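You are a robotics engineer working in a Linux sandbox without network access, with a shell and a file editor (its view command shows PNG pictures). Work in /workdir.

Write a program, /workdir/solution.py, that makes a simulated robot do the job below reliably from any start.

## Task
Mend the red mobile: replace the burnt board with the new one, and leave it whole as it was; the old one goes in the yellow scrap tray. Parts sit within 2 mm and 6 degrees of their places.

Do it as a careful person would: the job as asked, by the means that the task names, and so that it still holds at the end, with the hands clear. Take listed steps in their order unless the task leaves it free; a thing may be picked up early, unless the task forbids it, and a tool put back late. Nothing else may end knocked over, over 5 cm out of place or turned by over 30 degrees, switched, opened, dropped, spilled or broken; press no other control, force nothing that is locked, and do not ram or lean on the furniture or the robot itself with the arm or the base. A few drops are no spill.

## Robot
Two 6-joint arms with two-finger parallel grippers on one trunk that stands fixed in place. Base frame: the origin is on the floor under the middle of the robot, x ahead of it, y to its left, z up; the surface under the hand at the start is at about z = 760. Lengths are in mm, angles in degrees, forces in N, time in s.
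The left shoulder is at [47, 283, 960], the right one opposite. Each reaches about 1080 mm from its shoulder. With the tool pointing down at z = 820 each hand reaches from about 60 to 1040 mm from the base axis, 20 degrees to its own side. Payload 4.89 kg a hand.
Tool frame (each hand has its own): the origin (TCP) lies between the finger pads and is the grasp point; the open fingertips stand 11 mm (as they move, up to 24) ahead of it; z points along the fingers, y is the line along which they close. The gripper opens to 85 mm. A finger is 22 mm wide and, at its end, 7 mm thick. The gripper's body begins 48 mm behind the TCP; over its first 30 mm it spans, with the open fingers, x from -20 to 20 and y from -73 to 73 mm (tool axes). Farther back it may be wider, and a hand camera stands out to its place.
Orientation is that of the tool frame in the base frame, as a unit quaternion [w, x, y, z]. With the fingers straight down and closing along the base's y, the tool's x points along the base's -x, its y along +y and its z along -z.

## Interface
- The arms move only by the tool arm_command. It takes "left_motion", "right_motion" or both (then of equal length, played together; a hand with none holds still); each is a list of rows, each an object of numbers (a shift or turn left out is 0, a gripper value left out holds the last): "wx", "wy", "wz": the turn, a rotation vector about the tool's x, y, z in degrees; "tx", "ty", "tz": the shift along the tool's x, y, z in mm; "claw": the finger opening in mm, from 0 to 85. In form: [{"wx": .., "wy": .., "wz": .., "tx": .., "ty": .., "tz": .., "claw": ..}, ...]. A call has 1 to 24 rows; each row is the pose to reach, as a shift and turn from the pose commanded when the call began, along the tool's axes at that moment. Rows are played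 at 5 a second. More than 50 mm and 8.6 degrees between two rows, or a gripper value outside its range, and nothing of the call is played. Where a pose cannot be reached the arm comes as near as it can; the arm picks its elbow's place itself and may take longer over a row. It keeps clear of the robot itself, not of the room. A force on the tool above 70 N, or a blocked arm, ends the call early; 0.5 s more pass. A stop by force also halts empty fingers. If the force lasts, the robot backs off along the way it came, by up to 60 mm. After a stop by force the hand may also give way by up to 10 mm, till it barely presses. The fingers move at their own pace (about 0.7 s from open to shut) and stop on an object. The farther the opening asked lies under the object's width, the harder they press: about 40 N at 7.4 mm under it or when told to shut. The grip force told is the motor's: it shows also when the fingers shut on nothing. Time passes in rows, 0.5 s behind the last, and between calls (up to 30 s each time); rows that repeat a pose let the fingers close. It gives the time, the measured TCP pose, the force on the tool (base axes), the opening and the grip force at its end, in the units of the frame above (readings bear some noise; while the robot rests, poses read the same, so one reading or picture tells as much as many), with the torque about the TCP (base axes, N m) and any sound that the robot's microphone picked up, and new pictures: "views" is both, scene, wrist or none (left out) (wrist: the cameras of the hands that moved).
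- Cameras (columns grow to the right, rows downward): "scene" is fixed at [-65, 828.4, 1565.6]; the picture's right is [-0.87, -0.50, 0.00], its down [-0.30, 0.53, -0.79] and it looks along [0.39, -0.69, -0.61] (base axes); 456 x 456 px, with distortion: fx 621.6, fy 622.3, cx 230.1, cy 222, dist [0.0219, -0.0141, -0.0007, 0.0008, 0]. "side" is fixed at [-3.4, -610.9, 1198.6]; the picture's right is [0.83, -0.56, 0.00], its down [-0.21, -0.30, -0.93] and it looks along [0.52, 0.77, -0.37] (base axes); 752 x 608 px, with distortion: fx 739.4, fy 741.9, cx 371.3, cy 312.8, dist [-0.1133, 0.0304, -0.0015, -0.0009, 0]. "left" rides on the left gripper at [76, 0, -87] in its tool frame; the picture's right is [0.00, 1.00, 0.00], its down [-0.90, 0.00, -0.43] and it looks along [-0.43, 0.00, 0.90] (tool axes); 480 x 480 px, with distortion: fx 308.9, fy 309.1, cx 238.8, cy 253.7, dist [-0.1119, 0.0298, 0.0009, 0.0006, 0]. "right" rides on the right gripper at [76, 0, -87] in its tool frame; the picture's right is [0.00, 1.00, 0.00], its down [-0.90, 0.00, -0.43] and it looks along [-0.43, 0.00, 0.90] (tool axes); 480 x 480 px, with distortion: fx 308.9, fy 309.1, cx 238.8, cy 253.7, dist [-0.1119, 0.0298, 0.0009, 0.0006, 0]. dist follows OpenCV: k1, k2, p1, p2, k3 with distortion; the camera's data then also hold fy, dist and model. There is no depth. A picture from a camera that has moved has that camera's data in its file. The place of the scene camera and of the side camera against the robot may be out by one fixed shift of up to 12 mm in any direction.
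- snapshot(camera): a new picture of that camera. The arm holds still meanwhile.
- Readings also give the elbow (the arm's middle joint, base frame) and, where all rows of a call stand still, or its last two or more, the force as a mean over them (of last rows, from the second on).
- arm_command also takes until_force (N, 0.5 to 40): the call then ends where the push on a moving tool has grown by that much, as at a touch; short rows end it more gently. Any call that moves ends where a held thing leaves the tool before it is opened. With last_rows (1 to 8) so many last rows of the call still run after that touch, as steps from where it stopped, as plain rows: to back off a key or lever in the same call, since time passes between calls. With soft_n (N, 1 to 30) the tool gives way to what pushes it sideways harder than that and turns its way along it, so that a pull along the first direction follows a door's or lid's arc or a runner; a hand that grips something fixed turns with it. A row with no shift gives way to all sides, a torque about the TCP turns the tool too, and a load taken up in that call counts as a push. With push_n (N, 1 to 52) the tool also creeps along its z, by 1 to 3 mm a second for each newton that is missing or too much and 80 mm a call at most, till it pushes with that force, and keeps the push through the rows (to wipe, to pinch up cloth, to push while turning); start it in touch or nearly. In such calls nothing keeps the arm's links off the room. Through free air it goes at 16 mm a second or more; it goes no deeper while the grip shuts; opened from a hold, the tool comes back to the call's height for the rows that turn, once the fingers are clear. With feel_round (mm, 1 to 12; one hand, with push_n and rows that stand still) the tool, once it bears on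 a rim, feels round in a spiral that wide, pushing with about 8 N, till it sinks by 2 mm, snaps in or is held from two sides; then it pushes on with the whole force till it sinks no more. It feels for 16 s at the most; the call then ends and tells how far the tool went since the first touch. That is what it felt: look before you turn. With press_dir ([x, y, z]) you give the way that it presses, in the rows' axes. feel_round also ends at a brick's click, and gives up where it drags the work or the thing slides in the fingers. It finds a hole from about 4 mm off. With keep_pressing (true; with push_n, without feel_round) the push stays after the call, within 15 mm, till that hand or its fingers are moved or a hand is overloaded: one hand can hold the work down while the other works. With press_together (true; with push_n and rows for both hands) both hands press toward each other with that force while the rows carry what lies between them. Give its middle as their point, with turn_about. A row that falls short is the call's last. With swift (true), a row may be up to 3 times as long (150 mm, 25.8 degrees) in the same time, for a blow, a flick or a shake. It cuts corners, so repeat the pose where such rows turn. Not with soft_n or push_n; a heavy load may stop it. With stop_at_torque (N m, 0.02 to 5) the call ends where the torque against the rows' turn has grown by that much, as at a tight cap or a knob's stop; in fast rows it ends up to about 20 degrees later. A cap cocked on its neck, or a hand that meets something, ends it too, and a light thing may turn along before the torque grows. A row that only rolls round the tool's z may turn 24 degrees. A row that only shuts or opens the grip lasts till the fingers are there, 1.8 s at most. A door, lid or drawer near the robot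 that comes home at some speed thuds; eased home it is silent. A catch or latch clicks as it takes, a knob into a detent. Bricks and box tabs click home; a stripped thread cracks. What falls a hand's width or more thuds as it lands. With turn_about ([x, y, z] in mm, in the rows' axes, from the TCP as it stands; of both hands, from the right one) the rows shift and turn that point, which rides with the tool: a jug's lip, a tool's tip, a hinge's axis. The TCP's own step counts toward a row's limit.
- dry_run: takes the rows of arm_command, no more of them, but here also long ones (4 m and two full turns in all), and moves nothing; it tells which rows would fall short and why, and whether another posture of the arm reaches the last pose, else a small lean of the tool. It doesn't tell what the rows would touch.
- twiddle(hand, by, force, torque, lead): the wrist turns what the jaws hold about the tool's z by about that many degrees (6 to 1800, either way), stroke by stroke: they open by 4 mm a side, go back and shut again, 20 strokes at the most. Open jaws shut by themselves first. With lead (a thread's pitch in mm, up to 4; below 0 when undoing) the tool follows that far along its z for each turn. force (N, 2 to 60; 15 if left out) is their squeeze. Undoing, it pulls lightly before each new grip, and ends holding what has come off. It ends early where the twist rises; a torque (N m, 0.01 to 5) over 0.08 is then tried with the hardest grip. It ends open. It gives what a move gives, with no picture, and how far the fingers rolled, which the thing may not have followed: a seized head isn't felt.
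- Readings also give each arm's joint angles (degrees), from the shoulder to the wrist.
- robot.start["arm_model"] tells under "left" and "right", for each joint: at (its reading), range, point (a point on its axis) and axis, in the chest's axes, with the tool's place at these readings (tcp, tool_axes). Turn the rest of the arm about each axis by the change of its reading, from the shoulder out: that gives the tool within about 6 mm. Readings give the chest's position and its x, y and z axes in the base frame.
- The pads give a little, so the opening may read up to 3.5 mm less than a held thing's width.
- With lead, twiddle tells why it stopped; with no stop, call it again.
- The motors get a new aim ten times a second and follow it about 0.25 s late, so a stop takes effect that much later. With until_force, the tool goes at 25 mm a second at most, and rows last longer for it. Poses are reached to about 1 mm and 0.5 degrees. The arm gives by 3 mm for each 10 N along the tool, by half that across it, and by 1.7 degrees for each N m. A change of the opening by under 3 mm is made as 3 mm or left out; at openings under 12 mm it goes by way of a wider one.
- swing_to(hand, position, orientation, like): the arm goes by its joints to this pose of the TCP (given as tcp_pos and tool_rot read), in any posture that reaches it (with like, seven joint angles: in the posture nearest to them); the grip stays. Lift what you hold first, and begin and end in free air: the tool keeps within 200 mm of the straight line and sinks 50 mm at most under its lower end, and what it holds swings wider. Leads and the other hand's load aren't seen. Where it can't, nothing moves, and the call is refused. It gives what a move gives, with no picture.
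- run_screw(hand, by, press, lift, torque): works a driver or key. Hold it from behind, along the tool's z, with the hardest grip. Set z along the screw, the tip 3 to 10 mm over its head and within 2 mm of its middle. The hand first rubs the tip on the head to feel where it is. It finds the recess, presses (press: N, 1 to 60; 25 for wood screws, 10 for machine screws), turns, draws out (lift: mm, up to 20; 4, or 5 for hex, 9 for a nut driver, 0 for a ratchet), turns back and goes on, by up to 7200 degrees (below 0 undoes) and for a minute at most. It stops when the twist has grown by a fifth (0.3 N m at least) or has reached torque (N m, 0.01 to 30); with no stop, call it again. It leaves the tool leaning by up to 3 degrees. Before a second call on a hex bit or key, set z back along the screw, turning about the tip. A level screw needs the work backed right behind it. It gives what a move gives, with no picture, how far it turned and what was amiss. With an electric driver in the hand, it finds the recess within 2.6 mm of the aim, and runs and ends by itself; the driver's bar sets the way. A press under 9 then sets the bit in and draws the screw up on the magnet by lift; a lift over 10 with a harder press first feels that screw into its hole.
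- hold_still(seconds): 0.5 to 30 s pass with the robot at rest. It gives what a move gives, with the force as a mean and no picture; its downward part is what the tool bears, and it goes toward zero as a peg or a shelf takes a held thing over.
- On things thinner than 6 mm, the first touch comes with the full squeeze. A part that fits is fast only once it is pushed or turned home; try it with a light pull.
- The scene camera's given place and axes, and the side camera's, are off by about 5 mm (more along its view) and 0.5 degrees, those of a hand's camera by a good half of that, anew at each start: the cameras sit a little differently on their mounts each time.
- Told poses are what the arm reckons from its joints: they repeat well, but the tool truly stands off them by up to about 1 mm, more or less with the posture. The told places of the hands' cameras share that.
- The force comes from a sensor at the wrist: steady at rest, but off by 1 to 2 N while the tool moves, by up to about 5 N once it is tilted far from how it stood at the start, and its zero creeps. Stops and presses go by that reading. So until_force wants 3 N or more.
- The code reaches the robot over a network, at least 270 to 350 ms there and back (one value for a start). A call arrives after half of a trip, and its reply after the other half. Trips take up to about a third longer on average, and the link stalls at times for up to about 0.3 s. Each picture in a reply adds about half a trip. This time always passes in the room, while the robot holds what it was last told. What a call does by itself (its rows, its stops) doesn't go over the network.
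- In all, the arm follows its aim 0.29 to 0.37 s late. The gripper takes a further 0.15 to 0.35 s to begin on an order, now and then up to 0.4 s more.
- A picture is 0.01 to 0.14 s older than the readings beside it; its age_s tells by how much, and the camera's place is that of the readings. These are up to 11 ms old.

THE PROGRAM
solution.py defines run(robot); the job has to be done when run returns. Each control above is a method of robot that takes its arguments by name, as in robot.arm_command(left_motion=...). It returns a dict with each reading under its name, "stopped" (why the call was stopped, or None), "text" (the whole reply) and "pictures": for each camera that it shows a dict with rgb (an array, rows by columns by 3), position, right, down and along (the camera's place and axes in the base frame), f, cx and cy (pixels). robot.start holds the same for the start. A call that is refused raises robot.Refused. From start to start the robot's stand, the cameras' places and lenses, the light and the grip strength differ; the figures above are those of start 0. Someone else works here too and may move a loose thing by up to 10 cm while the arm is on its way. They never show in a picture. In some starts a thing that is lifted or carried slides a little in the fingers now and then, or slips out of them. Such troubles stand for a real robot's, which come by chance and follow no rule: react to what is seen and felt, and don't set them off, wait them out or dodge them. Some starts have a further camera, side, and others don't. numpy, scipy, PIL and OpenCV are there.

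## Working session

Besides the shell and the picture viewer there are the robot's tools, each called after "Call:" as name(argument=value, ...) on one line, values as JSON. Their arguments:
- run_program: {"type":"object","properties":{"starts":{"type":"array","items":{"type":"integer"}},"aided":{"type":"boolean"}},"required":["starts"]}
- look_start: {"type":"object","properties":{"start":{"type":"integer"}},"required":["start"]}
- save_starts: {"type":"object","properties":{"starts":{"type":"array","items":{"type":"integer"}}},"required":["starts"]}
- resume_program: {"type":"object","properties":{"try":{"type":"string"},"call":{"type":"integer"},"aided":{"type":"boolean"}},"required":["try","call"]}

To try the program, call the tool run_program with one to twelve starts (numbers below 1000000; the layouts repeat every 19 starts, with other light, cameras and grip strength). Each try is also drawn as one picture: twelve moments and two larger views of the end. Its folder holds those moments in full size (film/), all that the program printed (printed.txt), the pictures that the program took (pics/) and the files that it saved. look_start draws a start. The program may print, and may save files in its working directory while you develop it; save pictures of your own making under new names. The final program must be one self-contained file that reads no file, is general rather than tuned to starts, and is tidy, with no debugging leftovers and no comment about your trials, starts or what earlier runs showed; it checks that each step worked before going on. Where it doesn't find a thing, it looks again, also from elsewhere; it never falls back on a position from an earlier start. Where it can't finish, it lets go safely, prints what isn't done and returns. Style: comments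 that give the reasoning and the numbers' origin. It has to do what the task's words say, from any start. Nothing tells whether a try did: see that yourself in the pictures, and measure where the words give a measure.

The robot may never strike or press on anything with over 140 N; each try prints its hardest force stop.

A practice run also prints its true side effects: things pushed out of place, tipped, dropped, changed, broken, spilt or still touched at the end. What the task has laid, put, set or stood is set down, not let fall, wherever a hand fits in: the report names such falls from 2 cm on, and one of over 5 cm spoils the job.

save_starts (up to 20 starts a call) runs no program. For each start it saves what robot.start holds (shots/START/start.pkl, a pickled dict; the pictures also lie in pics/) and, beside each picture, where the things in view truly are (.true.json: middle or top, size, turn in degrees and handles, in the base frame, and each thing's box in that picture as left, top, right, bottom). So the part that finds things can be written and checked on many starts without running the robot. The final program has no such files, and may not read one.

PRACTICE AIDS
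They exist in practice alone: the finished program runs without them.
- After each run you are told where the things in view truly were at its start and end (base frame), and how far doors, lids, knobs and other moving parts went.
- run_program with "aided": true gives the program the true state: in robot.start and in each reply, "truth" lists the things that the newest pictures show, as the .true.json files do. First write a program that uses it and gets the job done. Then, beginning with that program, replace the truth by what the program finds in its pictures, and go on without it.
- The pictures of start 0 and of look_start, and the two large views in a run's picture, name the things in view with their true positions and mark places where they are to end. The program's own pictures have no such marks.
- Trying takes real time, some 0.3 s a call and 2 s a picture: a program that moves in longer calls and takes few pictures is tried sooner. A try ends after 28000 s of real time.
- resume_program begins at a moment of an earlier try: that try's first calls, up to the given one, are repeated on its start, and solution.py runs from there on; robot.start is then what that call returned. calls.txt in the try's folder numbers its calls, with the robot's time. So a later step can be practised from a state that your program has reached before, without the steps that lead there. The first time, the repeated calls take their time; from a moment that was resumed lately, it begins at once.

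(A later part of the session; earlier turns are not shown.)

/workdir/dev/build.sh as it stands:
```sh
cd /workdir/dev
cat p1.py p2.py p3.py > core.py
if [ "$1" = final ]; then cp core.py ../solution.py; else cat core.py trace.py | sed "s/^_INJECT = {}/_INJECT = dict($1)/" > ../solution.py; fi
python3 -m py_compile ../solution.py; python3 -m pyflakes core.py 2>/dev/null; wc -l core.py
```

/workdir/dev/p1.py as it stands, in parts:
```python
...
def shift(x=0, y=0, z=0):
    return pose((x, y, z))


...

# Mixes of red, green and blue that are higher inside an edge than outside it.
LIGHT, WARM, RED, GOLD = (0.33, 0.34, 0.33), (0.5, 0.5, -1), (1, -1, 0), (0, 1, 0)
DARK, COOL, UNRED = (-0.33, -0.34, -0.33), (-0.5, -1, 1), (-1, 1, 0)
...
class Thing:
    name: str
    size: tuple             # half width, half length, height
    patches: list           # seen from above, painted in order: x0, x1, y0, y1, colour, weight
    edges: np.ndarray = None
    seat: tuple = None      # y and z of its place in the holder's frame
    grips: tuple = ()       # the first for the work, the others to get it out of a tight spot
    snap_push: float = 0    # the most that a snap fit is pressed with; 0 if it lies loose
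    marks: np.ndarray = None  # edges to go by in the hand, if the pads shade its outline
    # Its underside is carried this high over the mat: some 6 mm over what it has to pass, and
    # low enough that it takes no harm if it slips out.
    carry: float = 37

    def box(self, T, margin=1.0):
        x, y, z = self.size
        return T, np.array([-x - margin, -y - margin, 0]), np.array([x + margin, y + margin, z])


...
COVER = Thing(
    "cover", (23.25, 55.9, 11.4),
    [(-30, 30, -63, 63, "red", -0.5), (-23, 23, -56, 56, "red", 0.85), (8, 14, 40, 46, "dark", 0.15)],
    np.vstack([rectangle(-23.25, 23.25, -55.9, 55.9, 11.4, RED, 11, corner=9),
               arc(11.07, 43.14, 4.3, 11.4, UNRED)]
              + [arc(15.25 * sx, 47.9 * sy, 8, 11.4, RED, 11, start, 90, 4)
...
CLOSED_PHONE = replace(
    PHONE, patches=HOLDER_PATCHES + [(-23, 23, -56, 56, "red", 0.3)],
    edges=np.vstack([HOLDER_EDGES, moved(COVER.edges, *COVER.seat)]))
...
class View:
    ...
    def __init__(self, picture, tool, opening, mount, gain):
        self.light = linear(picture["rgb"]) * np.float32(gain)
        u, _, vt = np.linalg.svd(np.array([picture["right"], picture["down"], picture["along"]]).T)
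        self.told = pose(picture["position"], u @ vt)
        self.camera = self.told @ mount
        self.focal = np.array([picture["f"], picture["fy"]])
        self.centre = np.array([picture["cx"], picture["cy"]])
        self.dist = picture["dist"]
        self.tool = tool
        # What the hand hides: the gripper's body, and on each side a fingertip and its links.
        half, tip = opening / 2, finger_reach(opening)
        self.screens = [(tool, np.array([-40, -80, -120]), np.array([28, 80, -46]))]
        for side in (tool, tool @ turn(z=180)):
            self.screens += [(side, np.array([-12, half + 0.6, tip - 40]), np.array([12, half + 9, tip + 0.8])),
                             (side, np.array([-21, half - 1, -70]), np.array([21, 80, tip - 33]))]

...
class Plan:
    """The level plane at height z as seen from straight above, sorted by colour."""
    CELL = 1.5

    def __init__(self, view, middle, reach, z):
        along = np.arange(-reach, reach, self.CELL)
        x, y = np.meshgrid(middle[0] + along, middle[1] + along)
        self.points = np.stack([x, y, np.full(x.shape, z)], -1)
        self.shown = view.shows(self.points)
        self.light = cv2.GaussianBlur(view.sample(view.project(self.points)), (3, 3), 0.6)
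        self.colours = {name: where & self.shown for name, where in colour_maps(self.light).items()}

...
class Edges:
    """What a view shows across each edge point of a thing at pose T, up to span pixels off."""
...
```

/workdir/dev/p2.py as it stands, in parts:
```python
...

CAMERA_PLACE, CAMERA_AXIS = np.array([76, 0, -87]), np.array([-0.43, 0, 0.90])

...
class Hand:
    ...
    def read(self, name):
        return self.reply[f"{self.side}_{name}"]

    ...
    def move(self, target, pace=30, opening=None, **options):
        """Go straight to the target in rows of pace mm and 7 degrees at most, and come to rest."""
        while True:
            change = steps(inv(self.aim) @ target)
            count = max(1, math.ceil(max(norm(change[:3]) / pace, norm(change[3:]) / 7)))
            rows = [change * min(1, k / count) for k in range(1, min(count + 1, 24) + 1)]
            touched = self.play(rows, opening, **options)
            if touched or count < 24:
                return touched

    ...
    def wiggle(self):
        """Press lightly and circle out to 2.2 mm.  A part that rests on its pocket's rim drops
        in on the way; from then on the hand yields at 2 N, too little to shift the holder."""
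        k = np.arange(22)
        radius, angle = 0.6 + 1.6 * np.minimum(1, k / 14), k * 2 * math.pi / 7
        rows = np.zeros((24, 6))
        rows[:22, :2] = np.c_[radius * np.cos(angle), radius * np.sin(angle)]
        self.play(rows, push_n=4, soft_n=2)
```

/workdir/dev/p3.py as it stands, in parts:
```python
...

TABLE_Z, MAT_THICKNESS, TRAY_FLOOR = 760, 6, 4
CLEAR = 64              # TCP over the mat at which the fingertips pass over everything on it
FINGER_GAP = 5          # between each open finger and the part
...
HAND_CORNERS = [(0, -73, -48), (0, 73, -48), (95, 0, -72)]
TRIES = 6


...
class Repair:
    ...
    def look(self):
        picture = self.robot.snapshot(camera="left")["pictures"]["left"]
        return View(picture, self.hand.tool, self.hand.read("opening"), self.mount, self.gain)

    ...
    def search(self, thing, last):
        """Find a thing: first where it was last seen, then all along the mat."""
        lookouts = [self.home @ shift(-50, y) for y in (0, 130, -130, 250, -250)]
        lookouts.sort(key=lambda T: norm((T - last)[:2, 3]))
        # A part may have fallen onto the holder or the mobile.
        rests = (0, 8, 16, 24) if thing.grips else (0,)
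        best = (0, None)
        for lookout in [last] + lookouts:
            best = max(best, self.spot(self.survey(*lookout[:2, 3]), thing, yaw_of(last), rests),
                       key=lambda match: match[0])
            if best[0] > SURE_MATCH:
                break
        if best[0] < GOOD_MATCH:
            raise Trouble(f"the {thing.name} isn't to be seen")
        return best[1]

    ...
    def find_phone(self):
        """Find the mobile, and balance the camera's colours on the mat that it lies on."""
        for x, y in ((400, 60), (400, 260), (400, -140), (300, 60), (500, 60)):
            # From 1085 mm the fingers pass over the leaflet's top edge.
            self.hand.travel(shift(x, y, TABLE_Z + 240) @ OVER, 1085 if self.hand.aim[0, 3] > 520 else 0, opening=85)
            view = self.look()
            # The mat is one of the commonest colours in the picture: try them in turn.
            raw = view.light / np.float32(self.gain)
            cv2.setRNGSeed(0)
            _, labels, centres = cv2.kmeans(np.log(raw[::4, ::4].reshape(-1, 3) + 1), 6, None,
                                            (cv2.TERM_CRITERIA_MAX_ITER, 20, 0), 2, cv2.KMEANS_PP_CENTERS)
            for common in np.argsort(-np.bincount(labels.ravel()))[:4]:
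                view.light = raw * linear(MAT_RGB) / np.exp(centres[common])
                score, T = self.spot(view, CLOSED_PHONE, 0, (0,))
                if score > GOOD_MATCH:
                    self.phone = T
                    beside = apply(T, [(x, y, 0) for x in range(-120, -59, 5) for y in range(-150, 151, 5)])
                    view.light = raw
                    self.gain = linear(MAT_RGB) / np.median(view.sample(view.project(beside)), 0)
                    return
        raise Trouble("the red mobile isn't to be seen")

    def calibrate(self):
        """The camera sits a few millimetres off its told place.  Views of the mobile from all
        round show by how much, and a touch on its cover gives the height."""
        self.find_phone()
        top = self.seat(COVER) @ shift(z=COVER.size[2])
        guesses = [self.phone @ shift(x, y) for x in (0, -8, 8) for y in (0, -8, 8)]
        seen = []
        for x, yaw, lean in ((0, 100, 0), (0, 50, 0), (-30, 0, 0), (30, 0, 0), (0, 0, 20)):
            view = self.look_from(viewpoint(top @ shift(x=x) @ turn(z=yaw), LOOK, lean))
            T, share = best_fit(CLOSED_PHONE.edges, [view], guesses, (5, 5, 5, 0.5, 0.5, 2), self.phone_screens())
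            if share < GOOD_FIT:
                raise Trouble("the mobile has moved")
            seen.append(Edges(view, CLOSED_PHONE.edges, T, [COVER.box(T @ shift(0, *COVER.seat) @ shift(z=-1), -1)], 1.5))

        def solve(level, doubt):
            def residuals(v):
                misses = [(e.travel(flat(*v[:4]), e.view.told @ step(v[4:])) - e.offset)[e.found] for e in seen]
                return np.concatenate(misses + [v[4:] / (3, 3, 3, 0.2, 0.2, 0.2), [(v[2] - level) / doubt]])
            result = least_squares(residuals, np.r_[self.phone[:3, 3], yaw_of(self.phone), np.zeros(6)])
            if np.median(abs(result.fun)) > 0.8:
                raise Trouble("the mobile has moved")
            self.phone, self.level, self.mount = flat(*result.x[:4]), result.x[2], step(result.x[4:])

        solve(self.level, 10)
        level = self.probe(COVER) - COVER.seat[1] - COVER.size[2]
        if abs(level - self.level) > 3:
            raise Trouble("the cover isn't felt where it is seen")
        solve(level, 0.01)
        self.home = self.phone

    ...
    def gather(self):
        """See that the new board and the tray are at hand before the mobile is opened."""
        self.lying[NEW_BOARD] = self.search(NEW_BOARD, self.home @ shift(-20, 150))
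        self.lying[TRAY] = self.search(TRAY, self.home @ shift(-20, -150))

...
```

View /workdir/runs/035_start142/film.png

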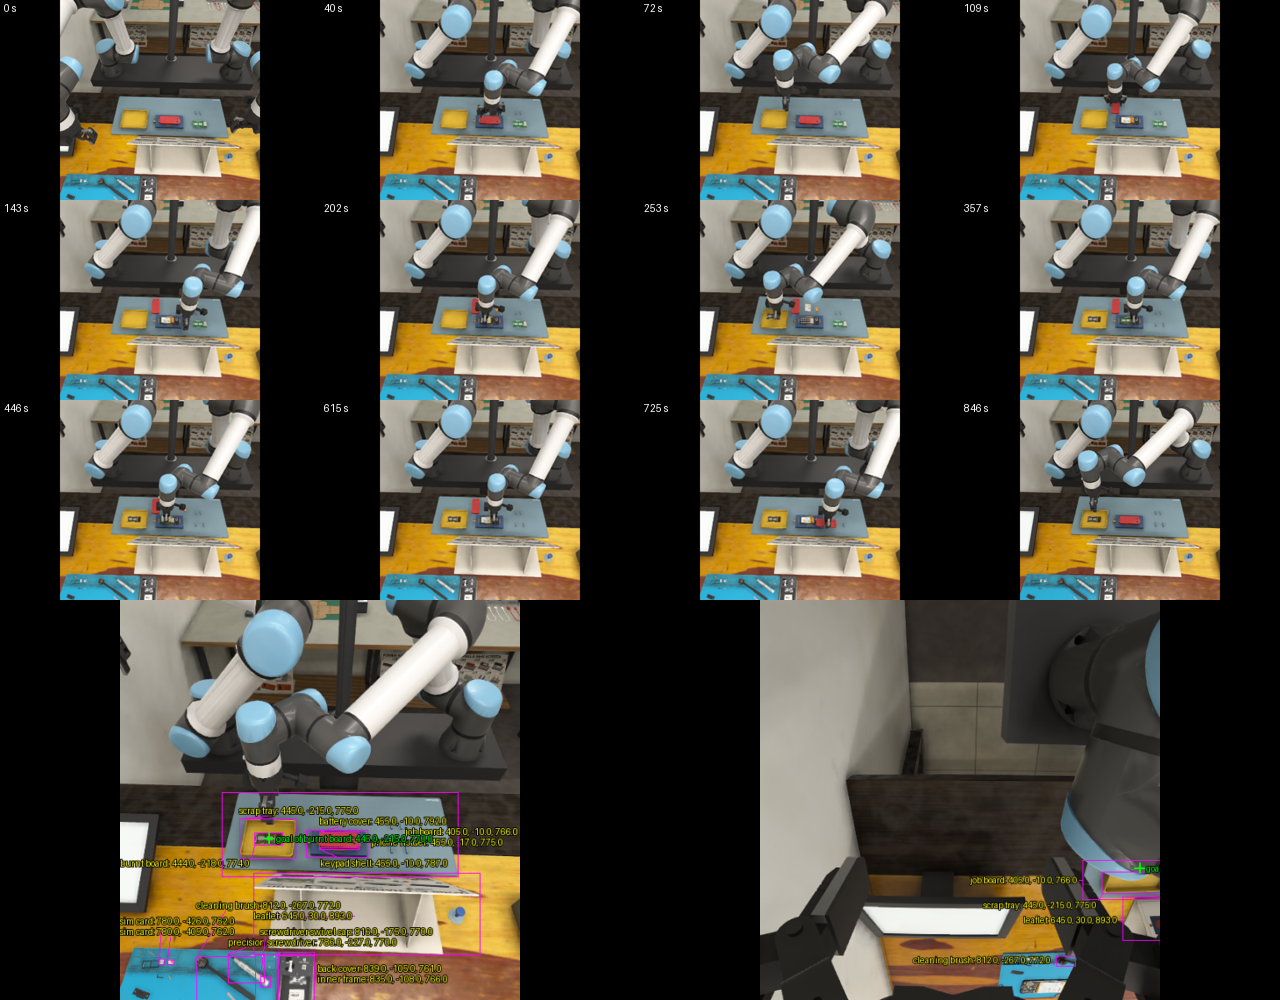

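```bash
cd /workdir; grep -h "snap" runs/03[0-5]_start*/trace.txt | grep push_n | sed 's/  */ /g' | grep -o "'push_n': [0-9.]*" | sort | uniq -c | sort -k3 -n | awk '{printf "%s:%s ", $3, $1}'; echo; grep -h -B0 "snap" runs/035_start138/trace.txt | sed 's/  */ /g' | cut -c1-220; awk 'length>120' dev/core.py
```

```text
12.8:1 13.5:1 13.8:2 14.1:1 14.2:1 14.3:1 14.4:11 17.2:1 17.6:1 18.1:2 19.0:1 20.0:5 20.2:1 22.5:1 23.3:1 24.5:1 25.1:2 25.4:1 26.0:1 26.1:1 28.0:2 29.0:1 
302 540.5 > snap (25.74)
--
304 545.9 . {'push_n': 14.3, 'soft_n': 3.0} [406.1, 59.1, 812.3] F [-0.6, 0.1, 13.8] op 33.3 g 28.5 snap
--
352 631.5 > snap (25.38)
--
356 642.1 . {'push_n': 25.4, 'soft_n': 3.0} [404.9, 40.2, 808.7] F [-1.7, -1.0, 24.3] op 46.7 g 27.9 snap
            seen.append(Edges(view, CLOSED_PHONE.edges, T, [COVER.box(T @ shift(0, *COVER.seat) @ shift(z=-1), -1)], 1.5))
```

```bash
cd /workdir; cp dev/p1.py dev/p1_v3.py; cp dev/p2.py dev/p2_v3.py; cp dev/p3.py dev/p3_v3.py; python3 - <<'E'
def sub(p, pairs):
    s=open(p).read()
    for a,b in pairs:
        assert s.count(a)==1,(p,a,s.count(a))
        s=s.replace(a,b)
    open(p,'w').write(s)
sub('dev/p1.py',[
('''    snap_push: float = 0    # the most that a snap fit is pressed with; 0 if it lies loose
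''','''    # The most that a snap fit is pressed with, 0 for a part that lies loose: some 12 N over
    # what it takes (clip 14 N, cover 24 N), for a push that lands off its middle.
    snap_push: float = 0
'''),
('''        # What the hand hides: the gripper's body, and on each side a fingertip and its links.
''','''        # What the hand hides: the gripper's body, and on each side a fingertip and its links
        # (the gripper's given sizes with a little to spare).
'''),
('''    CELL = 1.5
''','''    CELL = 1.5      # about what two pixels cover in a wide view
'''),
('''# Mixes of red, green and blue that are higher inside an edge than outside it.
''','''# Mixes of red, green and blue that are higher inside an edge than outside it.
'''),
])
sub('dev/p2.py',[
('''CAMERA_PLACE, CAMERA_AXIS = ''','''# In the tool's frame, from the camera's data.
CAMERA_PLACE, CAMERA_AXIS = '''),
('''        """Go straight to the target in rows of pace mm and 7 degrees at most, and come to rest."""
''','''        """Go straight to the target in rows of pace mm and 7 degrees at most (8.6 are allowed,
        and 24 rows a call), and come to rest."""
'''),
('''        """Press lightly and circle out to 2.2 mm.  A part that rests on its pocket's rim drops
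        in on the way; from then on the hand yields at 2 N, too little to shift the holder."""
''','''        """Press lightly and circle out to 2.2 mm, twice the arm's error.  A part that rests on
        its pocket's rim drops in on the way; from then on the hand yields at 2 N, too little to
        shift the holder."""
'''),
])
sub('dev/p3.py',[
('''TABLE_Z, MAT_THICKNESS, TRAY_FLOOR = 760, 6, 4
''','''TABLE_Z = 760           # as given; only a first guess, until the height has been felt
MAT_THICKNESS, TRAY_FLOOR = 6, 4
'''),
('''TRIES = 6
''','''TRIES = 6               # for each step: enough for a few slips in a row
'''),
('''        guesses = [self.phone @ shift(x, y) for x in (0, -8, 8) for y in (0, -8, 8)]
        seen = []
''','''        # A colour match through an uncorrected camera may be out by about a centimetre.
        guesses = [self.phone @ shift(x, y) for x in (0, -8, 8) for y in (0, -8, 8)]
        seen = []
'''),
('''            seen.append(Edges(view, CLOSED_PHONE.edges, T, [COVER.box(T @ shift(0, *COVER.seat) @ shift(z=-1), -1)], 1.5))
''','''            cover = COVER.box(T @ shift(0, *COVER.seat) @ shift(z=-1), -1)
            seen.append(Edges(view, CLOSED_PHONE.edges, T, [cover], 1.5))
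'''),
('''        def solve(level, doubt):
            def residuals(v):
''','''        def solve(level, doubt):
            # The mobile's pose and the camera's mount, which is good to about 3 mm and 0.2 degrees.
            def residuals(v):
'''),
('''        """Find the mobile, and balance the camera's colours on the mat that it lies on."""
        for x, y in''','''        """Find the mobile, and balance the camera's colours on the mat that it lies on.  The
        lookouts' views overlap and cover the near part of the table."""
        for x, y in'''),
('''        view = self.look()
        round_it =''','''        # The tray may have been moved meanwhile: there has to be yellow all round the board.
        view = self.look()
        round_it ='''),
('''        """Find a thing: first where it was last seen, then all along the mat."""
''','''        """Find a thing: first where it was last seen, then all along the mat, in views that
        overlap by half."""
'''),
('''        """See that the new board and the tray are at hand before the mobile is opened."""
''','''        """See that the new board and the tray are at hand before the mobile is opened; the
        searches begin to its left and right."""
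'''),
])
E
sh dev/build.sh final; awk 'length>120' solution.py; grep -n -i "start\b\|trial\|run \|earlier\|debug" solution.py | cut -c1-140; sed -n '/def check_phone/,/def measure/p' solution.py | head -5
```

```text
1014 core.py
116:def arc(x, y, radius, z, mix, wall=0, start=0, sweep=360, count=16):
117:    angles = np.radians(start + sweep * (np.arange(count) + 0.5) / count)
184:              + [arc(15.25 * sx, 47.9 * sy, 8, 11.4, RED, 11, start, 90, 4)
185:                 for sx, sy, start in ((1, 1, 0), (-1, 1, 90), (-1, -1, 180), (1, -1, 270))]),
448:        self.robot, self.side, self.reply = robot, side, robot.start
    def check_phone(self, views):
        """Measure the mobile anew, since the holder slides easily.  Tells whether it is there."""
        T, share = fit(self.phone_model().edges, views, self.phone, (3, 3, 0.1, 0.05, 0.05, 2), self.phone_screens())
        if share > GOOD_FIT:
            self.phone = flat(*T[:2, 3], self.level, yaw_of(T))
```

Call:
run_program(starts=[200,201,202,203,204,205,206,207,208,209,210,211])

```text
start 200: the program ran to its end; ended at 489 s after 266 calls; force stops 0; side effects: none; picture: runs/036_start200/film.png
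truly, at the start (base frame, mm): new board middle [515.0, 115.0, 777.0], turned -90.0 degrees; keypad shell middle [505.0, -60.0, 787.0], turned -90.0 degrees; battery cover middle [505.0, -60.0, 792.0], turned -90.0 degrees; yellow scrap tray top [495.0, -265.0, 770.0], turned -90.0 degrees; leaflet middle [695.0, -20.0, 893.0], turned -90.0 degrees; suction cup middle [700.0, 240.0, 781.0], turned 90.0 degrees; sim card middle [830.0, -455.0, 762.0], turned 92.0 degrees; sim card middle [830.0, -476.0, 762.0], turned -177.0 degrees; volume key middle [812.0, -508.0, 763.0], turned 67.0 degrees; cleaning brush middle [862.0, -317.0, 772.0], turned 63.0 degrees; sim tray middle [837.0, -499.0, 765.0], turned 95.0 degrees; fingerprint sensor middle [861.0, -470.0, 763.0], turned 86.0 degrees; scrap tray middle [495.0, -265.0, 775.0], turned -90.0 degrees; phone holder middle [505.0, -67.0, 775.0], turned -90.0 degrees; precision screwdriver middle [836.0, -278.0, 770.0], turned 60.0 degrees; job board middle [455.0, -60.0, 766.0], turned -90.0 degrees
truly, at the end (base frame, mm): new board middle [505.0, -72.0, 790.0], turned -90.0 degrees; keypad shell middle [505.0, -60.0, 787.0], turned -90.0 degrees; battery cover middle [505.0, -60.0, 792.0], turned -90.0 degrees; burnt board middle [496.0, -266.0, 774.0], turned -90.0 degrees; yellow scrap tray top [495.0, -265.0, 770.0], turned -90.0 degrees; scrap tray middle [495.0, -265.0, 775.0], turned -90.0 degrees; phone holder middle [505.0, -68.0, 775.0], turned -90.0 degrees; job board middle [455.0, -60.0, 766.0], turned -90.0 degrees; leaflet middle [695.0, -20.0, 893.0], turned -90.0 degrees; precision screwdriver middle [836.0, -278.0, 770.0], turned 60.0 degrees; picture frame strut middle [525.0, -726.0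, 798.0], turned to 0.0 degrees (shut -88.0, open 0.0); screwdriver swivel cap middle [866.0, -225.0, 770.0], turned to -0.0 degrees (shut 0.0, open 360.0); cleaning brush middle [862.0, -317.0, 772.0], turned 63.0 degrees; inner frame middle [884.0, -158.0, 766.0], turned -1.0 degrees; picture frame middle [603.0, -726.0, 818.0], turned 90.0 degrees; sim card middle [830.0, -455.0, 762.0], turned 92.0 degrees
truly, parts that move: picture frame strut turns from -88 (shut) to 0 (open) degrees: 0 at the start, 0 to 0 on the way, 0 at the end; screwdriver swivel cap turns from 0 (shut) to 360 (open) degrees: -0 at the start, -0 to -0 on the way, -0 at the end
The mobile is mended.

start 201: the program ran to its end; ended at 463 s after 260 calls; force stops 0; side effects: none; picture: runs/036_start201/film.png
truly, at the start (base frame, mm): new board middle [465.0, 115.0, 777.0], turned -90.0 degrees; keypad shell middle [455.0, -60.0, 787.0], turned -90.0 degrees; battery cover middle [455.0, -60.0, 792.0], turned -90.0 degrees; yellow scrap tray top [445.0, -265.0, 770.0], turned -90.0 degrees; leaflet middle [645.0, -20.0, 893.0], turned -90.0 degrees; suction cup middle [650.0, 240.0, 781.0], turned 90.0 degrees; cleaning brush middle [812.0, -317.0, 772.0], turned 63.0 degrees; precision screwdriver middle [786.0, -277.0, 770.0], turned 61.0 degrees; phone holder middle [455.0, -67.0, 775.0], turned -90.0 degrees; sim card middle [780.0, -455.0, 762.0], turned 92.0 degrees; sim card middle [780.0, -476.0, 762.0], turned -177.0 degrees; screwdriver swivel cap middle [816.0, -225.0, 770.0], turned to -0.0 degrees (shut 0.0, open 360.0); job board middle [405.0, -60.0, 766.0], turned -90.0 degrees; scrap tray middle [445.0, -265.0, 775.0], turned -90.0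 degrees; volume key middle [763.0, -507.0, 763.0], turned 67.0 degrees; sim tray middle [787.0, -498.0, 765.0], turned 95.0 degrees
truly, at the end (base frame, mm): new board middle [455.0, -72.0, 790.0], turned -90.0 degrees; keypad shell middle [455.0, -60.0, 787.0], turned -90.0 degrees; battery cover middle [455.0, -60.0, 792.0], turned -90.0 degrees; burnt board middle [446.0, -267.0, 774.0], turned -90.0 degrees; yellow scrap tray top [445.0, -265.0, 770.0], turned -90.0 degrees; scrap tray middle [445.0, -265.0, 775.0], turned -90.0 degrees; phone holder middle [455.0, -67.0, 775.0], turned -90.0 degrees; job board middle [405.0, -60.0, 766.0], turned -90.0 degrees; leaflet middle [645.0, -20.0, 893.0], turned -90.0 degrees; picture frame strut middle [475.0, -726.0, 798.0], turned to 0.0 degrees (shut -88.0, open 0.0); precision screwdriver middle [786.0, -277.0, 770.0], turned 61.0 degrees; picture frame middle [553.0, -726.0, 818.0], turned 90.0 degrees; cleaning brush middle [812.0, -317.0, 772.0], turned 63.0 degrees; inner frame middle [835.0, -158.0, 766.0], turned -1.0 degrees; back cover middle [839.0, -155.0, 761.0], turned 1.0 degrees
truly, parts that move: screwdriver swivel cap turns from 0 (shut) to 360 (open) degrees: -0 at the start, -0 to -0 on the way, -0 at the end; picture frame strut turns from -88 (shut) to 0 (open) degrees: 0 at the start, 0 to 0 on the way, 0 at the end
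The mobile is mended.

start 202: the program ran to its end; ended at 464 s after 260 calls; force stops 0; side effects: none; picture: runs/036_start202/film.png
truly, at the start (base frame, mm): new board middle [415.0, 165.0, 777.0], turned -90.0 degrees; keypad shell middle [405.0, -10.0, 787.0], turned -90.0 degrees; battery cover middle [405.0, -10.0, 792.0], turned -90.0 degrees; yellow scrap tray top [395.0, -215.0, 770.0], turned -90.0 degrees; suction cup middle [600.0, 290.0, 781.0], turned 90.0 degrees; precision screwdriver middle [736.0, -228.0, 770.0], turned 60.0 degrees; leaflet middle [595.0, 30.0, 893.0], turned -90.0 degrees; cleaning brush middle [762.0, -267.0, 772.0], turned 63.0 degrees; screwdriver swivel cap middle [766.0, -175.0, 770.0], turned to -0.0 degrees (shut 0.0, open 360.0); scrap tray middle [395.0, -215.0, 775.0], turned -90.0 degrees; inner frame middle [784.0, -108.0, 766.0], turned -1.0 degrees; back cover middle [789.0, -105.0, 761.0], turned 0.0 degrees; pry tool middle [824.0, -210.0, 763.0], turned 54.0 degrees; sim card middle [730.0, -405.0, 762.0], turned 92.0 degrees; repair mat middle [825.0, -325.0, 762.0], turned 90.0 degrees; sim card middle [730.0, -426.0, 762.0], turned -177.0 degrees
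truly, at the end (base frame, mm): new board middle [405.0, -22.0, 790.0], turned -90.0 degrees; keypad shell middle [405.0, -10.0, 787.0], turned -90.0 degrees; battery cover middle [405.0, -10.0, 792.0], turned -90.0 degrees; burnt board middle [395.0, -218.0, 774.0], turned -90.0 degrees; yellow scrap tray top [395.0, -215.0, 770.0], turned -90.0 degrees; scrap tray middle [395.0, -215.0, 775.0], turned -90.0 degrees; phone holder middle [405.0, -18.0, 775.0], turned -90.0 degrees; job board middle [355.0, -10.0, 766.0], turned -90.0 degrees; leaflet middle [595.0, 30.0, 893.0], turned -90.0 degrees; picture frame strut middle [425.0, -676.0, 798.0], turned to 0.0 degrees (shut -88.0, open 0.0); picture frame middle [503.0, -676.0, 818.0], turned 90.0 degrees; precision screwdriver middle [736.0, -228.0, 770.0], turned 60.0 degrees; screwdriver swivel cap middle [766.0, -175.0, 770.0], turned to -0.0 degrees (shut 0.0, open 360.0); cleaning brush middle [762.0, -267.0, 772.0], turned 63.0 degrees; inner frame middle [784.0, -108.0, 766.0], turned -1.0 degrees; sim card middle [730.0, -405.0, 762.0], turned 92.0 degrees
truly, parts that move: screwdriver swivel cap turns from 0 (shut) to 360 (open) degrees: -0 at the start, -0 to -0 on the way, -0 at the end; picture frame strut turns from -88 (shut) to 0 (open) degrees: 0 at the start, 0 to 0 on the way, 0 at the end
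The mobile is mended.

start 203: the program ran to its end; ended at 557 s after 318 calls; force stops 0; side effects: none; picture: runs/036_start203/film.png
truly, at the start (base frame, mm): new board middle [465.0, 165.0, 777.0], turned -90.0 degrees; keypad shell middle [455.0, -10.0, 787.0], turned -90.0 degrees; battery cover middle [455.0, -10.0, 792.0], turned -90.0 degrees; yellow scrap tray top [445.0, -215.0, 770.0], turned -90.0 degrees; leaflet middle [645.0, 30.0, 893.0], turned -90.0 degrees; sim card middle [780.0, -405.0, 762.0], turned 92.0 degrees; sim card middle [780.0, -426.0, 762.0], turned -177.0 degrees; volume key middle [763.0, -457.0, 763.0], turned 67.0 degrees; sim tray middle [787.0, -448.0, 765.0], turned 95.0 degrees; cleaning brush middle [812.0, -267.0, 772.0], turned 63.0 degrees; key seal middle [763.0, -481.0, 763.0], turned 82.0 degrees; fingerprint sensor middle [811.0, -419.0, 763.0], turned 86.0 degrees; suction cup middle [650.0, 290.0, 781.0], turned 90.0 degrees; precision screwdriver middle [786.0, -227.0, 770.0], turned 61.0 degrees; speaker cover middle [847.0, -450.0, 763.0], turned 76.0 degrees; repair mat middle [875.0, -325.0, 762.0], turned 90.0 degrees
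truly, at the end (base frame, mm): new board middle [455.0, -22.0, 790.0], turned -90.0 degrees; keypad shell middle [455.0, -10.0, 787.0], turned -90.0 degrees; battery cover middle [455.0, -10.0, 792.0], turned -90.0 degrees; burnt board middle [445.0, -215.0, 774.0], turned -90.0 degrees; yellow scrap tray top [445.0, -215.0, 770.0], turned -90.0 degrees; scrap tray middle [445.0, -215.0, 775.0], turned -90.0 degrees; phone holder middle [455.0, -17.0, 775.0], turned -90.0 degrees; job board middle [405.0, -10.0, 766.0], turned -90.0 degrees; leaflet middle [645.0, 30.0, 893.0], turned -90.0 degrees; picture frame strut middle [475.0, -676.0, 798.0], turned to 0.0 degrees (shut -88.0, open 0.0); picture frame middle [553.0, -676.0, 818.0], turned 90.0 degrees; precision screwdriver middle [786.0, -227.0, 770.0], turned 61.0 degrees; screwdriver swivel cap middle [816.0, -175.0, 770.0], turned to -0.0 degrees (shut 0.0, open 360.0); cleaning brush middle [812.0, -267.0, 772.0], turned 63.0 degrees; inner frame middle [835.0, -108.0, 766.0], turned -1.0 degrees; sim card middle [780.0, -405.0, 762.0], turned 92.0 degrees
truly, parts that move: picture frame strut turns from -88 (shut) to 0 (open) degrees: 0 at the start, 0 to 0 on the way, 0 at the end; screwdriver swivel cap turns from 0 (shut) to 360 (open) degrees: -0 at the start, -0 to -0 on the way, -0 at the end
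Trouble: stopped in row 10 (left hand): the held thing left the tool; the commanded pose is now the measured one.
The mobile is mended.

start 204: the program ran to its end; ended at 444 s after 256 calls; force stops 0; side effects: none; picture: runs/036_start204/film.png
truly, at the start (base frame, mm): new board middle [465.0, 165.0, 777.0], turned -90.0 degrees; keypad shell middle [455.0, -10.0, 787.0], turned -90.0 degrees; battery cover middle [455.0, -10.0, 792.0], turned -90.0 degrees; yellow scrap tray top [445.0, -215.0, 770.0], turned -90.0 degrees; leaflet middle [645.0, 30.0, 893.0], turned -90.0 degrees; scrap tray middle [445.0, -215.0, 775.0], turned -90.0 degrees; suction cup middle [650.0, 290.0, 781.0], turned 90.0 degrees; precision screwdriver middle [786.0, -228.0, 770.0], turned 60.0 degrees; cleaning brush middle [812.0, -267.0, 772.0], turned 63.0 degrees; screwdriver swivel cap middle [816.0, -175.0, 770.0], turned to -0.0 degrees (shut 0.0, open 360.0); sim card middle [780.0, -405.0, 762.0], turned 92.0 degrees; sim card middle [780.0, -426.0, 762.0], turned -177.0 degrees; phone holder middle [455.0, -17.0, 775.0], turned -90.0 degrees; inner frame middle [834.0, -108.0, 766.0], turned -1.0 degrees; sim tray middle [787.0, -449.0, 765.0], turned 95.0 degrees; pry tool middle [874.0, -210.0, 763.0], turned 54.0 degrees
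truly, at the end (base frame, mm): new board middle [455.0, -22.0, 790.0], turned -90.0 degrees; keypad shell middle [455.0, -10.0, 787.0], turned -90.0 degrees; battery cover middle [455.0, -10.0, 792.0], turned -90.0 degrees; burnt board middle [445.0, -217.0, 774.0], turned -90.0 degrees; yellow scrap tray top [445.0, -215.0, 770.0], turned -90.0 degrees; scrap tray middle [445.0, -215.0, 775.0], turned -90.0 degrees; phone holder middle [455.0, -18.0, 775.0], turned -90.0 degrees; job board middle [405.0, -10.0, 766.0], turned -90.0 degrees; leaflet middle [645.0, 30.0, 893.0], turned -90.0 degrees; picture frame strut middle [475.0, -676.0, 798.0], turned to 0.0 degrees (shut -88.0, open 0.0); picture frame middle [553.0, -676.0, 818.0], turned 90.0 degrees; cleaning brush middle [812.0, -267.0, 772.0], turned 63.0 degrees; inner frame middle [834.0, -108.0, 766.0], turned -1.0 degrees; sim card middle [780.0, -405.0, 762.0], turned 92.0 degrees; back cover middle [839.0, -105.0, 761.0], turned 0.0 degrees; sim card middle [780.0, -426.0, 762.0], turned -177.0 degrees
truly, parts that move: screwdriver swivel cap turns from 0 (shut) to 360 (open) degrees: -0 at the start, -0 to -0 on the way, -0 at the end; picture frame strut turns from -88 (shut) to 0 (open) degrees: 0 at the start, 0 to 0 on the way, 0 at the end
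The mobile is mended.

start 205: the program ran to its end; ended at 447 s after 258 calls; force stops 0; side effects: none; picture: runs/036_start205/film.png
truly, at the start (base frame, mm): new board middle [465.0, 165.0, 777.0], turned -90.0 degrees; keypad shell middle [455.0, -10.0, 787.0], turned -90.0 degrees; battery cover middle [455.0, -10.0, 792.0], turned -90.0 degrees; yellow scrap tray top [445.0, -215.0, 770.0], turned -90.0 degrees; sim card middle [780.0, -405.0, 762.0], turned 92.0 degrees; cleaning brush middle [812.0, -267.0, 772.0], turned 63.0 degrees; sim card middle [780.0, -426.0, 762.0], turned -177.0 degrees; volume key middle [763.0, -457.0, 763.0], turned 67.0 degrees; leaflet middle [645.0, 30.0, 893.0], turned -90.0 degrees; sim tray middle [787.0, -448.0, 765.0], turned 95.0 degrees; precision screwdriver middle [786.0, -227.0, 770.0], turned 61.0 degrees; repair mat middle [875.0, -325.0, 762.0], turned 90.0 degrees; screwdriver swivel cap middle [816.0, -175.0, 770.0], turned to -0.0 degrees (shut 0.0, open 360.0); speaker cover middle [847.0, -450.0, 763.0], turned 76.0 degrees; scrap tray middle [445.0, -215.0, 775.0], turned -90.0 degrees; pry tool middle [874.0, -210.0, 763.0], turned 54.0 degrees
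truly, at the end (base frame, mm): new board middle [455.0, -22.0, 790.0], turned -90.0 degrees; keypad shell middle [455.0, -10.0, 787.0], turned -90.0 degrees; battery cover middle [455.0, -10.0, 792.0], turned -90.0 degrees; burnt board middle [445.0, -218.0, 774.0], turned -90.0 degrees; yellow scrap tray top [445.0, -215.0, 770.0], turned -90.0 degrees; scrap tray middle [445.0, -215.0, 775.0], turned -90.0 degrees; phone holder middle [455.0, -17.0, 775.0], turned -90.0 degrees; job board middle [405.0, -10.0, 766.0], turned -90.0 degrees; leaflet middle [645.0, 30.0, 893.0], turned -90.0 degrees; picture frame strut middle [475.0, -676.0, 798.0], turned to 0.0 degrees (shut -88.0, open 0.0); picture frame middle [553.0, -676.0, 818.0], turned 90.0 degrees; cleaning brush middle [812.0, -267.0, 772.0], turned 63.0 degrees; inner frame middle [835.0, -108.0, 766.0], turned -1.0 degrees; sim card middle [780.0, -426.0, 762.0], turned -177.0 degrees
truly, parts that move: screwdriver swivel cap turns from 0 (shut) to 360 (open) degrees: -0 at the start, -0 to -0 on the way, -0 at the end; picture frame strut turns from -88 (shut) to 0 (open) degrees: 0 at the start, 0 to 0 on the way, 0 at the end
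The mobile is mended.

start 206: the program ran to its end; ended at 466 s after 258 calls; force stops 0; side effects: none; picture: runs/036_start206/film.png
truly, at the start (base frame, mm): new board middle [465.0, 165.0, 777.0], turned -90.0 degrees; keypad shell middle [455.0, -10.0, 787.0], turned -90.0 degrees; battery cover middle [455.0, -10.0, 792.0], turned -90.0 degrees; yellow scrap tray top [445.0, -215.0, 770.0], turned -90.0 degrees; leaflet middle [645.0, 30.0, 893.0], turned -90.0 degrees; cleaning brush middle [812.0, -267.0, 772.0], turned 63.0 degrees; sim card middle [780.0, -405.0, 762.0], turned 92.0 degrees; precision screwdriver middle [786.0, -227.0, 770.0], turned 61.0 degrees; suction cup middle [650.0, 290.0, 781.0], turned 90.0 degrees; sim card middle [780.0, -426.0, 762.0], turned -177.0 degrees; volume key middle [763.0, -457.0, 763.0], turned 67.0 degrees; sim tray middle [787.0, -448.0, 765.0], turned 95.0 degrees; scrap tray middle [445.0, -215.0, 775.0], turned -90.0 degrees; fingerprint sensor middle [811.0, -419.0, 763.0], turned 86.0 degrees; screwdriver swivel cap middle [816.0, -175.0, 770.0], turned to -0.0 degrees (shut 0.0, open 360.0); phone holder middle [455.0, -17.0, 775.0], turned -90.0 degrees
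truly, at the end (base frame, mm): new board middle [455.0, -22.0, 790.0], turned -90.0 degrees; keypad shell middle [455.0, -10.0, 787.0], turned -90.0 degrees; battery cover middle [455.0, -10.0, 792.0], turned -90.0 degrees; burnt board middle [444.0, -216.0, 774.0], turned -90.0 degrees; yellow scrap tray top [445.0, -215.0, 770.0], turned -90.0 degrees; scrap tray middle [445.0, -215.0, 775.0], turned -90.0 degrees; phone holder middle [455.0, -17.0, 775.0], turned -90.0 degrees; job board middle [405.0, -10.0, 766.0], turned -90.0 degrees; leaflet middle [645.0, 30.0, 893.0], turned -90.0 degrees; picture frame strut middle [475.0, -676.0, 798.0], turned to 0.0 degrees (shut -88.0, open 0.0); picture frame middle [553.0, -676.0, 818.0], turned 90.0 degrees; precision screwdriver middle [786.0, -227.0, 770.0], turned 61.0 degrees; screwdriver swivel cap middle [816.0, -175.0, 770.0], turned to -0.0 degrees (shut 0.0, open 360.0); cleaning brush middle [812.0, -267.0, 772.0], turned 63.0 degrees; inner frame middle [835.0, -108.0, 766.0], turned -1.0 degrees; sim card middle [780.0, -405.0, 762.0], turned 92.0 degrees
truly, parts that move: screwdriver swivel cap turns from 0 (shut) to 360 (open) degrees: -0 at the start, -0 to -0 on the way, -0 at the end; picture frame strut turns from -88 (shut) to 0 (open) degrees: 0 at the start, 0 to 0 on the way, 0 at the end
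The mobile is mended.

start 207: the program ran to its end; ended at 449 s after 256 calls; force stops 0; side effects: none; picture: runs/036_start207/film.png
truly, at the start (base frame, mm): new board middle [465.0, 165.0, 777.0], turned -90.0 degrees; keypad shell middle [455.0, -10.0, 787.0], turned -90.0 degrees; battery cover middle [455.0, -10.0, 792.0], turned -90.0 degrees; yellow scrap tray top [445.0, -215.0, 770.0], turned -90.0 degrees; suction cup middle [650.0, 290.0, 781.0], turned 90.0 degrees; leaflet middle [645.0, 30.0, 893.0], turned -90.0 degrees; scrap tray middle [445.0, -215.0, 775.0], turned -90.0 degrees; warming plate middle [685.0, 550.0, 794.0], turned 90.0 degrees; phone holder middle [455.0, -17.0, 775.0], turned -90.0 degrees; magnifying glass middle [845.0, 460.0, 769.0], turned 98.0 degrees; job board middle [405.0, -10.0, 766.0], turned -90.0 degrees; swollen battery middle [975.0, 299.0, 764.0], turned 98.0 degrees; precision screwdriver middle [786.0, -228.0, 770.0], turned 60.0 degrees; screwdriver swivel cap middle [816.0, -175.0, 770.0], turned to -0.0 degrees (shut 0.0, open 360.0); cleaning brush middle [812.0, -267.0, 772.0], turned 63.0 degrees
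truly, at the end (base frame, mm): new board middle [455.0, -22.0, 790.0], turned -90.0 degrees; keypad shell middle [455.0, -10.0, 787.0], turned -90.0 degrees; battery cover middle [455.0, -10.0, 792.0], turned -90.0 degrees; burnt board middle [444.0, -217.0, 774.0], turned -90.0 degrees; yellow scrap tray top [445.0, -215.0, 770.0], turned -90.0 degrees; scrap tray middle [445.0, -215.0, 775.0], turned -90.0 degrees; phone holder middle [455.0, -17.0, 775.0], turned -90.0 degrees; job board middle [405.0, -10.0, 766.0], turned -90.0 degrees; leaflet middle [645.0, 30.0, 893.0], turned -90.0 degrees; picture frame strut middle [475.0, -676.0, 798.0], turned to 0.0 degrees (shut -88.0, open 0.0); picture frame middle [553.0, -676.0, 818.0], turned 90.0 degrees; cleaning brush middle [812.0, -267.0, 772.0], turned 63.0 degrees; inner frame middle [834.0, -108.0, 766.0], turned -1.0 degrees; sim card middle [780.0, -405.0, 762.0], turned 92.0 degrees; sim card middle [780.0, -426.0, 762.0], turned -177.0 degrees
truly, parts that move: screwdriver swivel cap turns from 0 (shut) to 360 (open) degrees: -0 at the start, -0 to -0 on the way, -0 at the end; picture frame strut turns from -88 (shut) to 0 (open) degrees: 0 at the start, 0 to 0 on the way, 0 at the end
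The mobile is mended.

start 208: the program ran to its end; ended at 479 s after 260 calls; force stops 0; side effects: none; picture: runs/036_start208/film.png
truly, at the start (base frame, mm): new board middle [465.0, 165.0, 777.0], turned -90.0 degrees; keypad shell middle [455.0, -10.0, 787.0], turned -90.0 degrees; battery cover middle [455.0, -10.0, 792.0], turned -90.0 degrees; yellow scrap tray top [445.0, -215.0, 770.0], turned -90.0 degrees; suction cup middle [650.0, 290.0, 781.0], turned 90.0 degrees; precision screwdriver middle [786.0, -228.0, 770.0], turned 60.0 degrees; cleaning brush middle [812.0, -267.0, 772.0], turned 63.0 degrees; screwdriver swivel cap middle [816.0, -175.0, 770.0], turned to -0.0 degrees (shut 0.0, open 360.0); leaflet middle [645.0, 30.0, 893.0], turned -90.0 degrees; sim card middle [780.0, -405.0, 762.0], turned 92.0 degrees; scrap tray middle [445.0, -215.0, 775.0], turned -90.0 degrees; inner frame middle [834.0, -108.0, 766.0], turned -1.0 degrees; sim card middle [780.0, -426.0, 762.0], turned -177.0 degrees; pry tool middle [874.0, -210.0, 763.0], turned 54.0 degrees; repair mat middle [875.0, -325.0, 762.0], turned 90.0 degrees; back cover middle [839.0, -105.0, 761.0], turned 0.0 degrees
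truly, at the end (base frame, mm): new board middle [455.0, -22.0, 790.0], turned -90.0 degrees; keypad shell middle [455.0, -10.0, 787.0], turned -90.0 degrees; battery cover middle [455.0, -10.0, 792.0], turned -90.0 degrees; burnt board middle [444.0, -216.0, 774.0], turned -90.0 degrees; yellow scrap tray top [445.0, -215.0, 770.0], turned -90.0 degrees; scrap tray middle [445.0, -215.0, 775.0], turned -90.0 degrees; phone holder middle [455.0, -17.0, 775.0], turned -90.0 degrees; job board middle [405.0, -10.0, 766.0], turned -90.0 degrees; leaflet middle [645.0, 30.0, 893.0], turned -90.0 degrees; picture frame strut middle [475.0, -676.0, 798.0], turned to 0.0 degrees (shut -88.0, open 0.0); picture frame middle [553.0, -676.0, 818.0], turned 90.0 degrees; precision screwdriver middle [786.0, -228.0, 770.0], turned 60.0 degrees; screwdriver swivel cap middle [816.0, -175.0, 770.0], turned to -0.0 degrees (shut 0.0, open 360.0); cleaning brush middle [812.0, -267.0, 772.0], turned 63.0 degrees; inner frame middle [834.0, -108.0, 766.0], turned -1.0 degrees; back cover middle [839.0, -105.0, 761.0], turned 0.0 degrees
truly, parts that move: screwdriver swivel cap turns from 0 (shut) to 360 (open) degrees: -0 at the start, -0 to -0 on the way, -0 at the end; picture frame strut turns from -88 (shut) to 0 (open) degrees: 0 at the start, 0 to 0 on the way, 0 at the end
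The mobile is mended.

start 209: the program ran to its end; ended at 485 s after 271 calls; force stops 0; side effects: none; picture: runs/036_start209/film.png
truly, at the start (base frame, mm): new board middle [415.0, 215.0, 777.0], turned -90.0 degrees; keypad shell middle [405.0, 40.0, 787.0], turned -90.0 degrees; battery cover middle [405.0, 40.0, 792.0], turned -90.0 degrees; yellow scrap tray top [395.0, -165.0, 770.0], turned -90.0 degrees; suction cup middle [600.0, 340.0, 781.0], turned 90.0 degrees; leaflet middle [595.0, 80.0, 893.0], turned -90.0 degrees; cleaning brush middle [762.0, -217.0, 772.0], turned 63.0 degrees; warming plate middle [635.0, 600.0, 794.0], turned 90.0 degrees; precision screwdriver middle [736.0, -178.0, 770.0], turned 60.0 degrees; sim card middle [730.0, -355.0, 762.0], turned 92.0 degrees; sim card middle [730.0, -376.0, 762.0], turned -177.0 degrees; volume key middle [712.0, -408.0, 763.0], turned 67.0 degrees; magnifying glass middle [795.0, 510.0, 769.0], turned 98.0 degrees; screwdriver swivel cap middle [766.0, -125.0, 770.0], turned to -0.0 degrees (shut 0.0, open 360.0); sim tray middle [737.0, -399.0, 765.0], turned 95.0 degrees; scrap tray middle [395.0, -165.0, 775.0], turned -90.0 degrees
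truly, at the end (base frame, mm): new board middle [405.0, 28.0, 790.0], turned -90.0 degrees; keypad shell middle [405.0, 40.0, 787.0], turned -90.0 degrees; battery cover middle [405.0, 40.0, 792.0], turned -90.0 degrees; burnt board middle [393.0, -167.0, 774.0], turned -90.0 degrees; yellow scrap tray top [395.0, -165.0, 770.0], turned -90.0 degrees; scrap tray middle [395.0, -165.0, 775.0], turned -90.0 degrees; phone holder middle [405.0, 33.0, 775.0], turned -90.0 degrees; job board middle [355.0, 40.0, 766.0], turned -90.0 degrees; leaflet middle [595.0, 80.0, 893.0], turned -90.0 degrees; picture frame strut middle [425.0, -626.0, 798.0], turned to 0.0 degrees (shut -88.0, open 0.0); picture frame middle [503.0, -626.0, 818.0], turned 90.0 degrees; precision screwdriver middle [736.0, -178.0, 770.0], turned 60.0 degrees; screwdriver swivel cap middle [766.0, -125.0, 770.0], turned to -0.0 degrees (shut 0.0, open 360.0); cleaning brush middle [762.0, -217.0, 772.0], turned 63.0 degrees; inner frame middle [784.0, -58.0, 766.0], turned -1.0 degrees; back cover middle [789.0, -55.0, 761.0], turned 0.0 degrees
truly, parts that move: screwdriver swivel cap turns from 0 (shut) to 360 (open) degrees: -0 at the start, -0 to -0 on the way, -0 at the end; picture frame strut turns from -88 (shut) to 0 (open) degrees: 0 at the start, 0 to 0 on the way, 0 at the end; warming plate heat dial turns from 0 (shut) to 240 (open) degrees: 0 at the start, 0 to 0 on the way, 0 at the end
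The mobile is mended.

start 210: the program ran to its end; ended at 562 s after 294 calls; force stops 0; side effects: none; picture: runs/036_start210/film.png
truly, at the start (base frame, mm): new board middle [515.0, 115.0, 777.0], turned -90.0 degrees; keypad shell middle [505.0, -60.0, 787.0], turned -90.0 degrees; battery cover middle [505.0, -60.0, 792.0], turned -90.0 degrees; yellow scrap tray top [495.0, -265.0, 770.0], turned -90.0 degrees; leaflet middle [695.0, -20.0, 893.0], turned -90.0 degrees; scrap tray middle [495.0, -265.0, 775.0], turned -90.0 degrees; suction cup middle [700.0, 240.0, 781.0], turned 90.0 degrees; phone holder middle [505.0, -67.0, 775.0], turned -90.0 degrees; job board middle [455.0, -60.0, 766.0], turned -90.0 degrees
truly, at the end (base frame, mm): new board middle [505.0, -72.0, 790.0], turned -90.0 degrees; keypad shell middle [505.0, -60.0, 787.0], turned -90.0 degrees; battery cover middle [505.0, -60.0, 792.0], turned -90.0 degrees; burnt board middle [494.0, -267.0, 774.0], turned -92.0 degrees; yellow scrap tray top [495.0, -265.0, 770.0], turned -90.0 degrees; scrap tray middle [495.0, -265.0, 775.0], turned -90.0 degrees; phone holder middle [505.0, -68.0, 775.0], turned -90.0 degrees; job board middle [455.0, -60.0, 766.0], turned -90.0 degrees; leaflet middle [695.0, -20.0, 893.0], turned -90.0 degrees; precision screwdriver middle [836.0, -278.0, 770.0], turned 60.0 degrees; picture frame strut middle [525.0, -726.0, 798.0], turned to 0.0 degrees (shut -88.0, open 0.0); cleaning brush middle [862.0, -317.0, 772.0], turned 63.0 degrees; picture frame middle [603.0, -726.0, 818.0], turned 90.0 degrees; sim card middle [830.0, -455.0, 762.0], turned 92.0 degrees
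truly, parts that move: picture frame strut turns from -88 (shut) to 0 (open) degrees: 0 at the start, 0 to 0 on the way, 0 at the end; screwdriver swivel cap turns from 0 (shut) to 360 (open) degrees: -0 at the start, -0 to -0 on the way, -0 at the end
The mobile is mended.

start 211: the program ran to its end; ended at 452 s after 260 calls; force stops 0; side effects: none; picture: runs/036_start211/film.png
truly, at the start (base frame, mm): new board middle [465.0, 115.0, 777.0], turned -90.0 degrees; keypad shell middle [455.0, -60.0, 787.0], turned -90.0 degrees; battery cover middle [455.0, -60.0, 792.0], turned -90.0 degrees; yellow scrap tray top [445.0, -265.0, 770.0], turned -90.0 degrees; leaflet middle [645.0, -20.0, 893.0], turned -90.0 degrees; suction cup middle [650.0, 240.0, 781.0], turned 90.0 degrees; sim card middle [780.0, -455.0, 762.0], turned 92.0 degrees; sim card middle [780.0, -476.0, 762.0], turned -177.0 degrees; volume key middle [762.0, -508.0, 763.0], turned 67.0 degrees; cleaning brush middle [812.0, -317.0, 772.0], turned 63.0 degrees; sim tray middle [787.0, -499.0, 765.0], turned 95.0 degrees; fingerprint sensor middle [811.0, -470.0, 763.0], turned 86.0 degrees; phone holder middle [455.0, -67.0, 775.0], turned -90.0 degrees; precision screwdriver middle [786.0, -278.0, 770.0], turned 60.0 degrees; scrap tray middle [445.0, -265.0, 775.0], turned -90.0 degrees; job board middle [405.0, -60.0, 766.0], turned -90.0 degrees
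truly, at the end (base frame, mm): new board middle [455.0, -72.0, 790.0], turned -90.0 degrees; keypad shell middle [455.0, -60.0, 787.0], turned -90.0 degrees; battery cover middle [455.0, -60.0, 792.0], turned -90.0 degrees; burnt board middle [445.0, -268.0, 774.0], turned -90.0 degrees; yellow scrap tray top [445.0, -265.0, 770.0], turned -90.0 degrees; scrap tray middle [445.0, -265.0, 775.0], turned -90.0 degrees; phone holder middle [455.0, -68.0, 775.0], turned -90.0 degrees; job board middle [405.0, -60.0, 766.0], turned -90.0 degrees; leaflet middle [645.0, -20.0, 893.0], turned -90.0 degrees; picture frame strut middle [475.0, -726.0, 798.0], turned to 0.0 degrees (shut -88.0, open 0.0); precision screwdriver middle [786.0, -278.0, 770.0], turned 60.0 degrees; picture frame middle [553.0, -726.0, 818.0], turned 90.0 degrees; screwdriver swivel cap middle [816.0, -225.0, 770.0], turned to -0.0 degrees (shut 0.0, open 360.0); cleaning brush middle [812.0, -317.0, 772.0], turned 63.0 degrees; inner frame middle [834.0, -158.0, 766.0], turned -1.0 degrees; sim card middle [780.0, -455.0, 762.0], turned 92.0 degrees
truly, parts that move: screwdriver swivel cap turns from 0 (shut) to 360 (open) degrees: -0 at the start, -0 to -0 on the way, -0 at the end; picture frame strut turns from -88 (shut) to 0 (open) degrees: 0 at the start, 0 to 0 on the way, 0 at the end
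The mobile is mended.
```

```bash
cd /workdir; ls runs/036_start200/pics | tail -4; python3 - <<'E'
import glob,cv2,numpy as np
tiles=[]
for s in range(200,212):
    f=sorted(glob.glob(f'/workdir/runs/036_start{s}/pics/*left*.png'))
    im=cv2.imread(f[-14])[130:370,120:360]
    im=cv2.resize(im,(300,300),interpolation=cv2.INTER_CUBIC)
    cv2.putText(im,str(s),(4,18),0,0.6,(255,255,255),2)
    tiles.append(im)
cv2.imwrite('/workdir/z.png',np.vstack([np.hstack(tiles[i:i+4]) for i in (0,4,8)]))
E
```

```text
307_left.json
307_left.png
309_left.json
309_left.png
```

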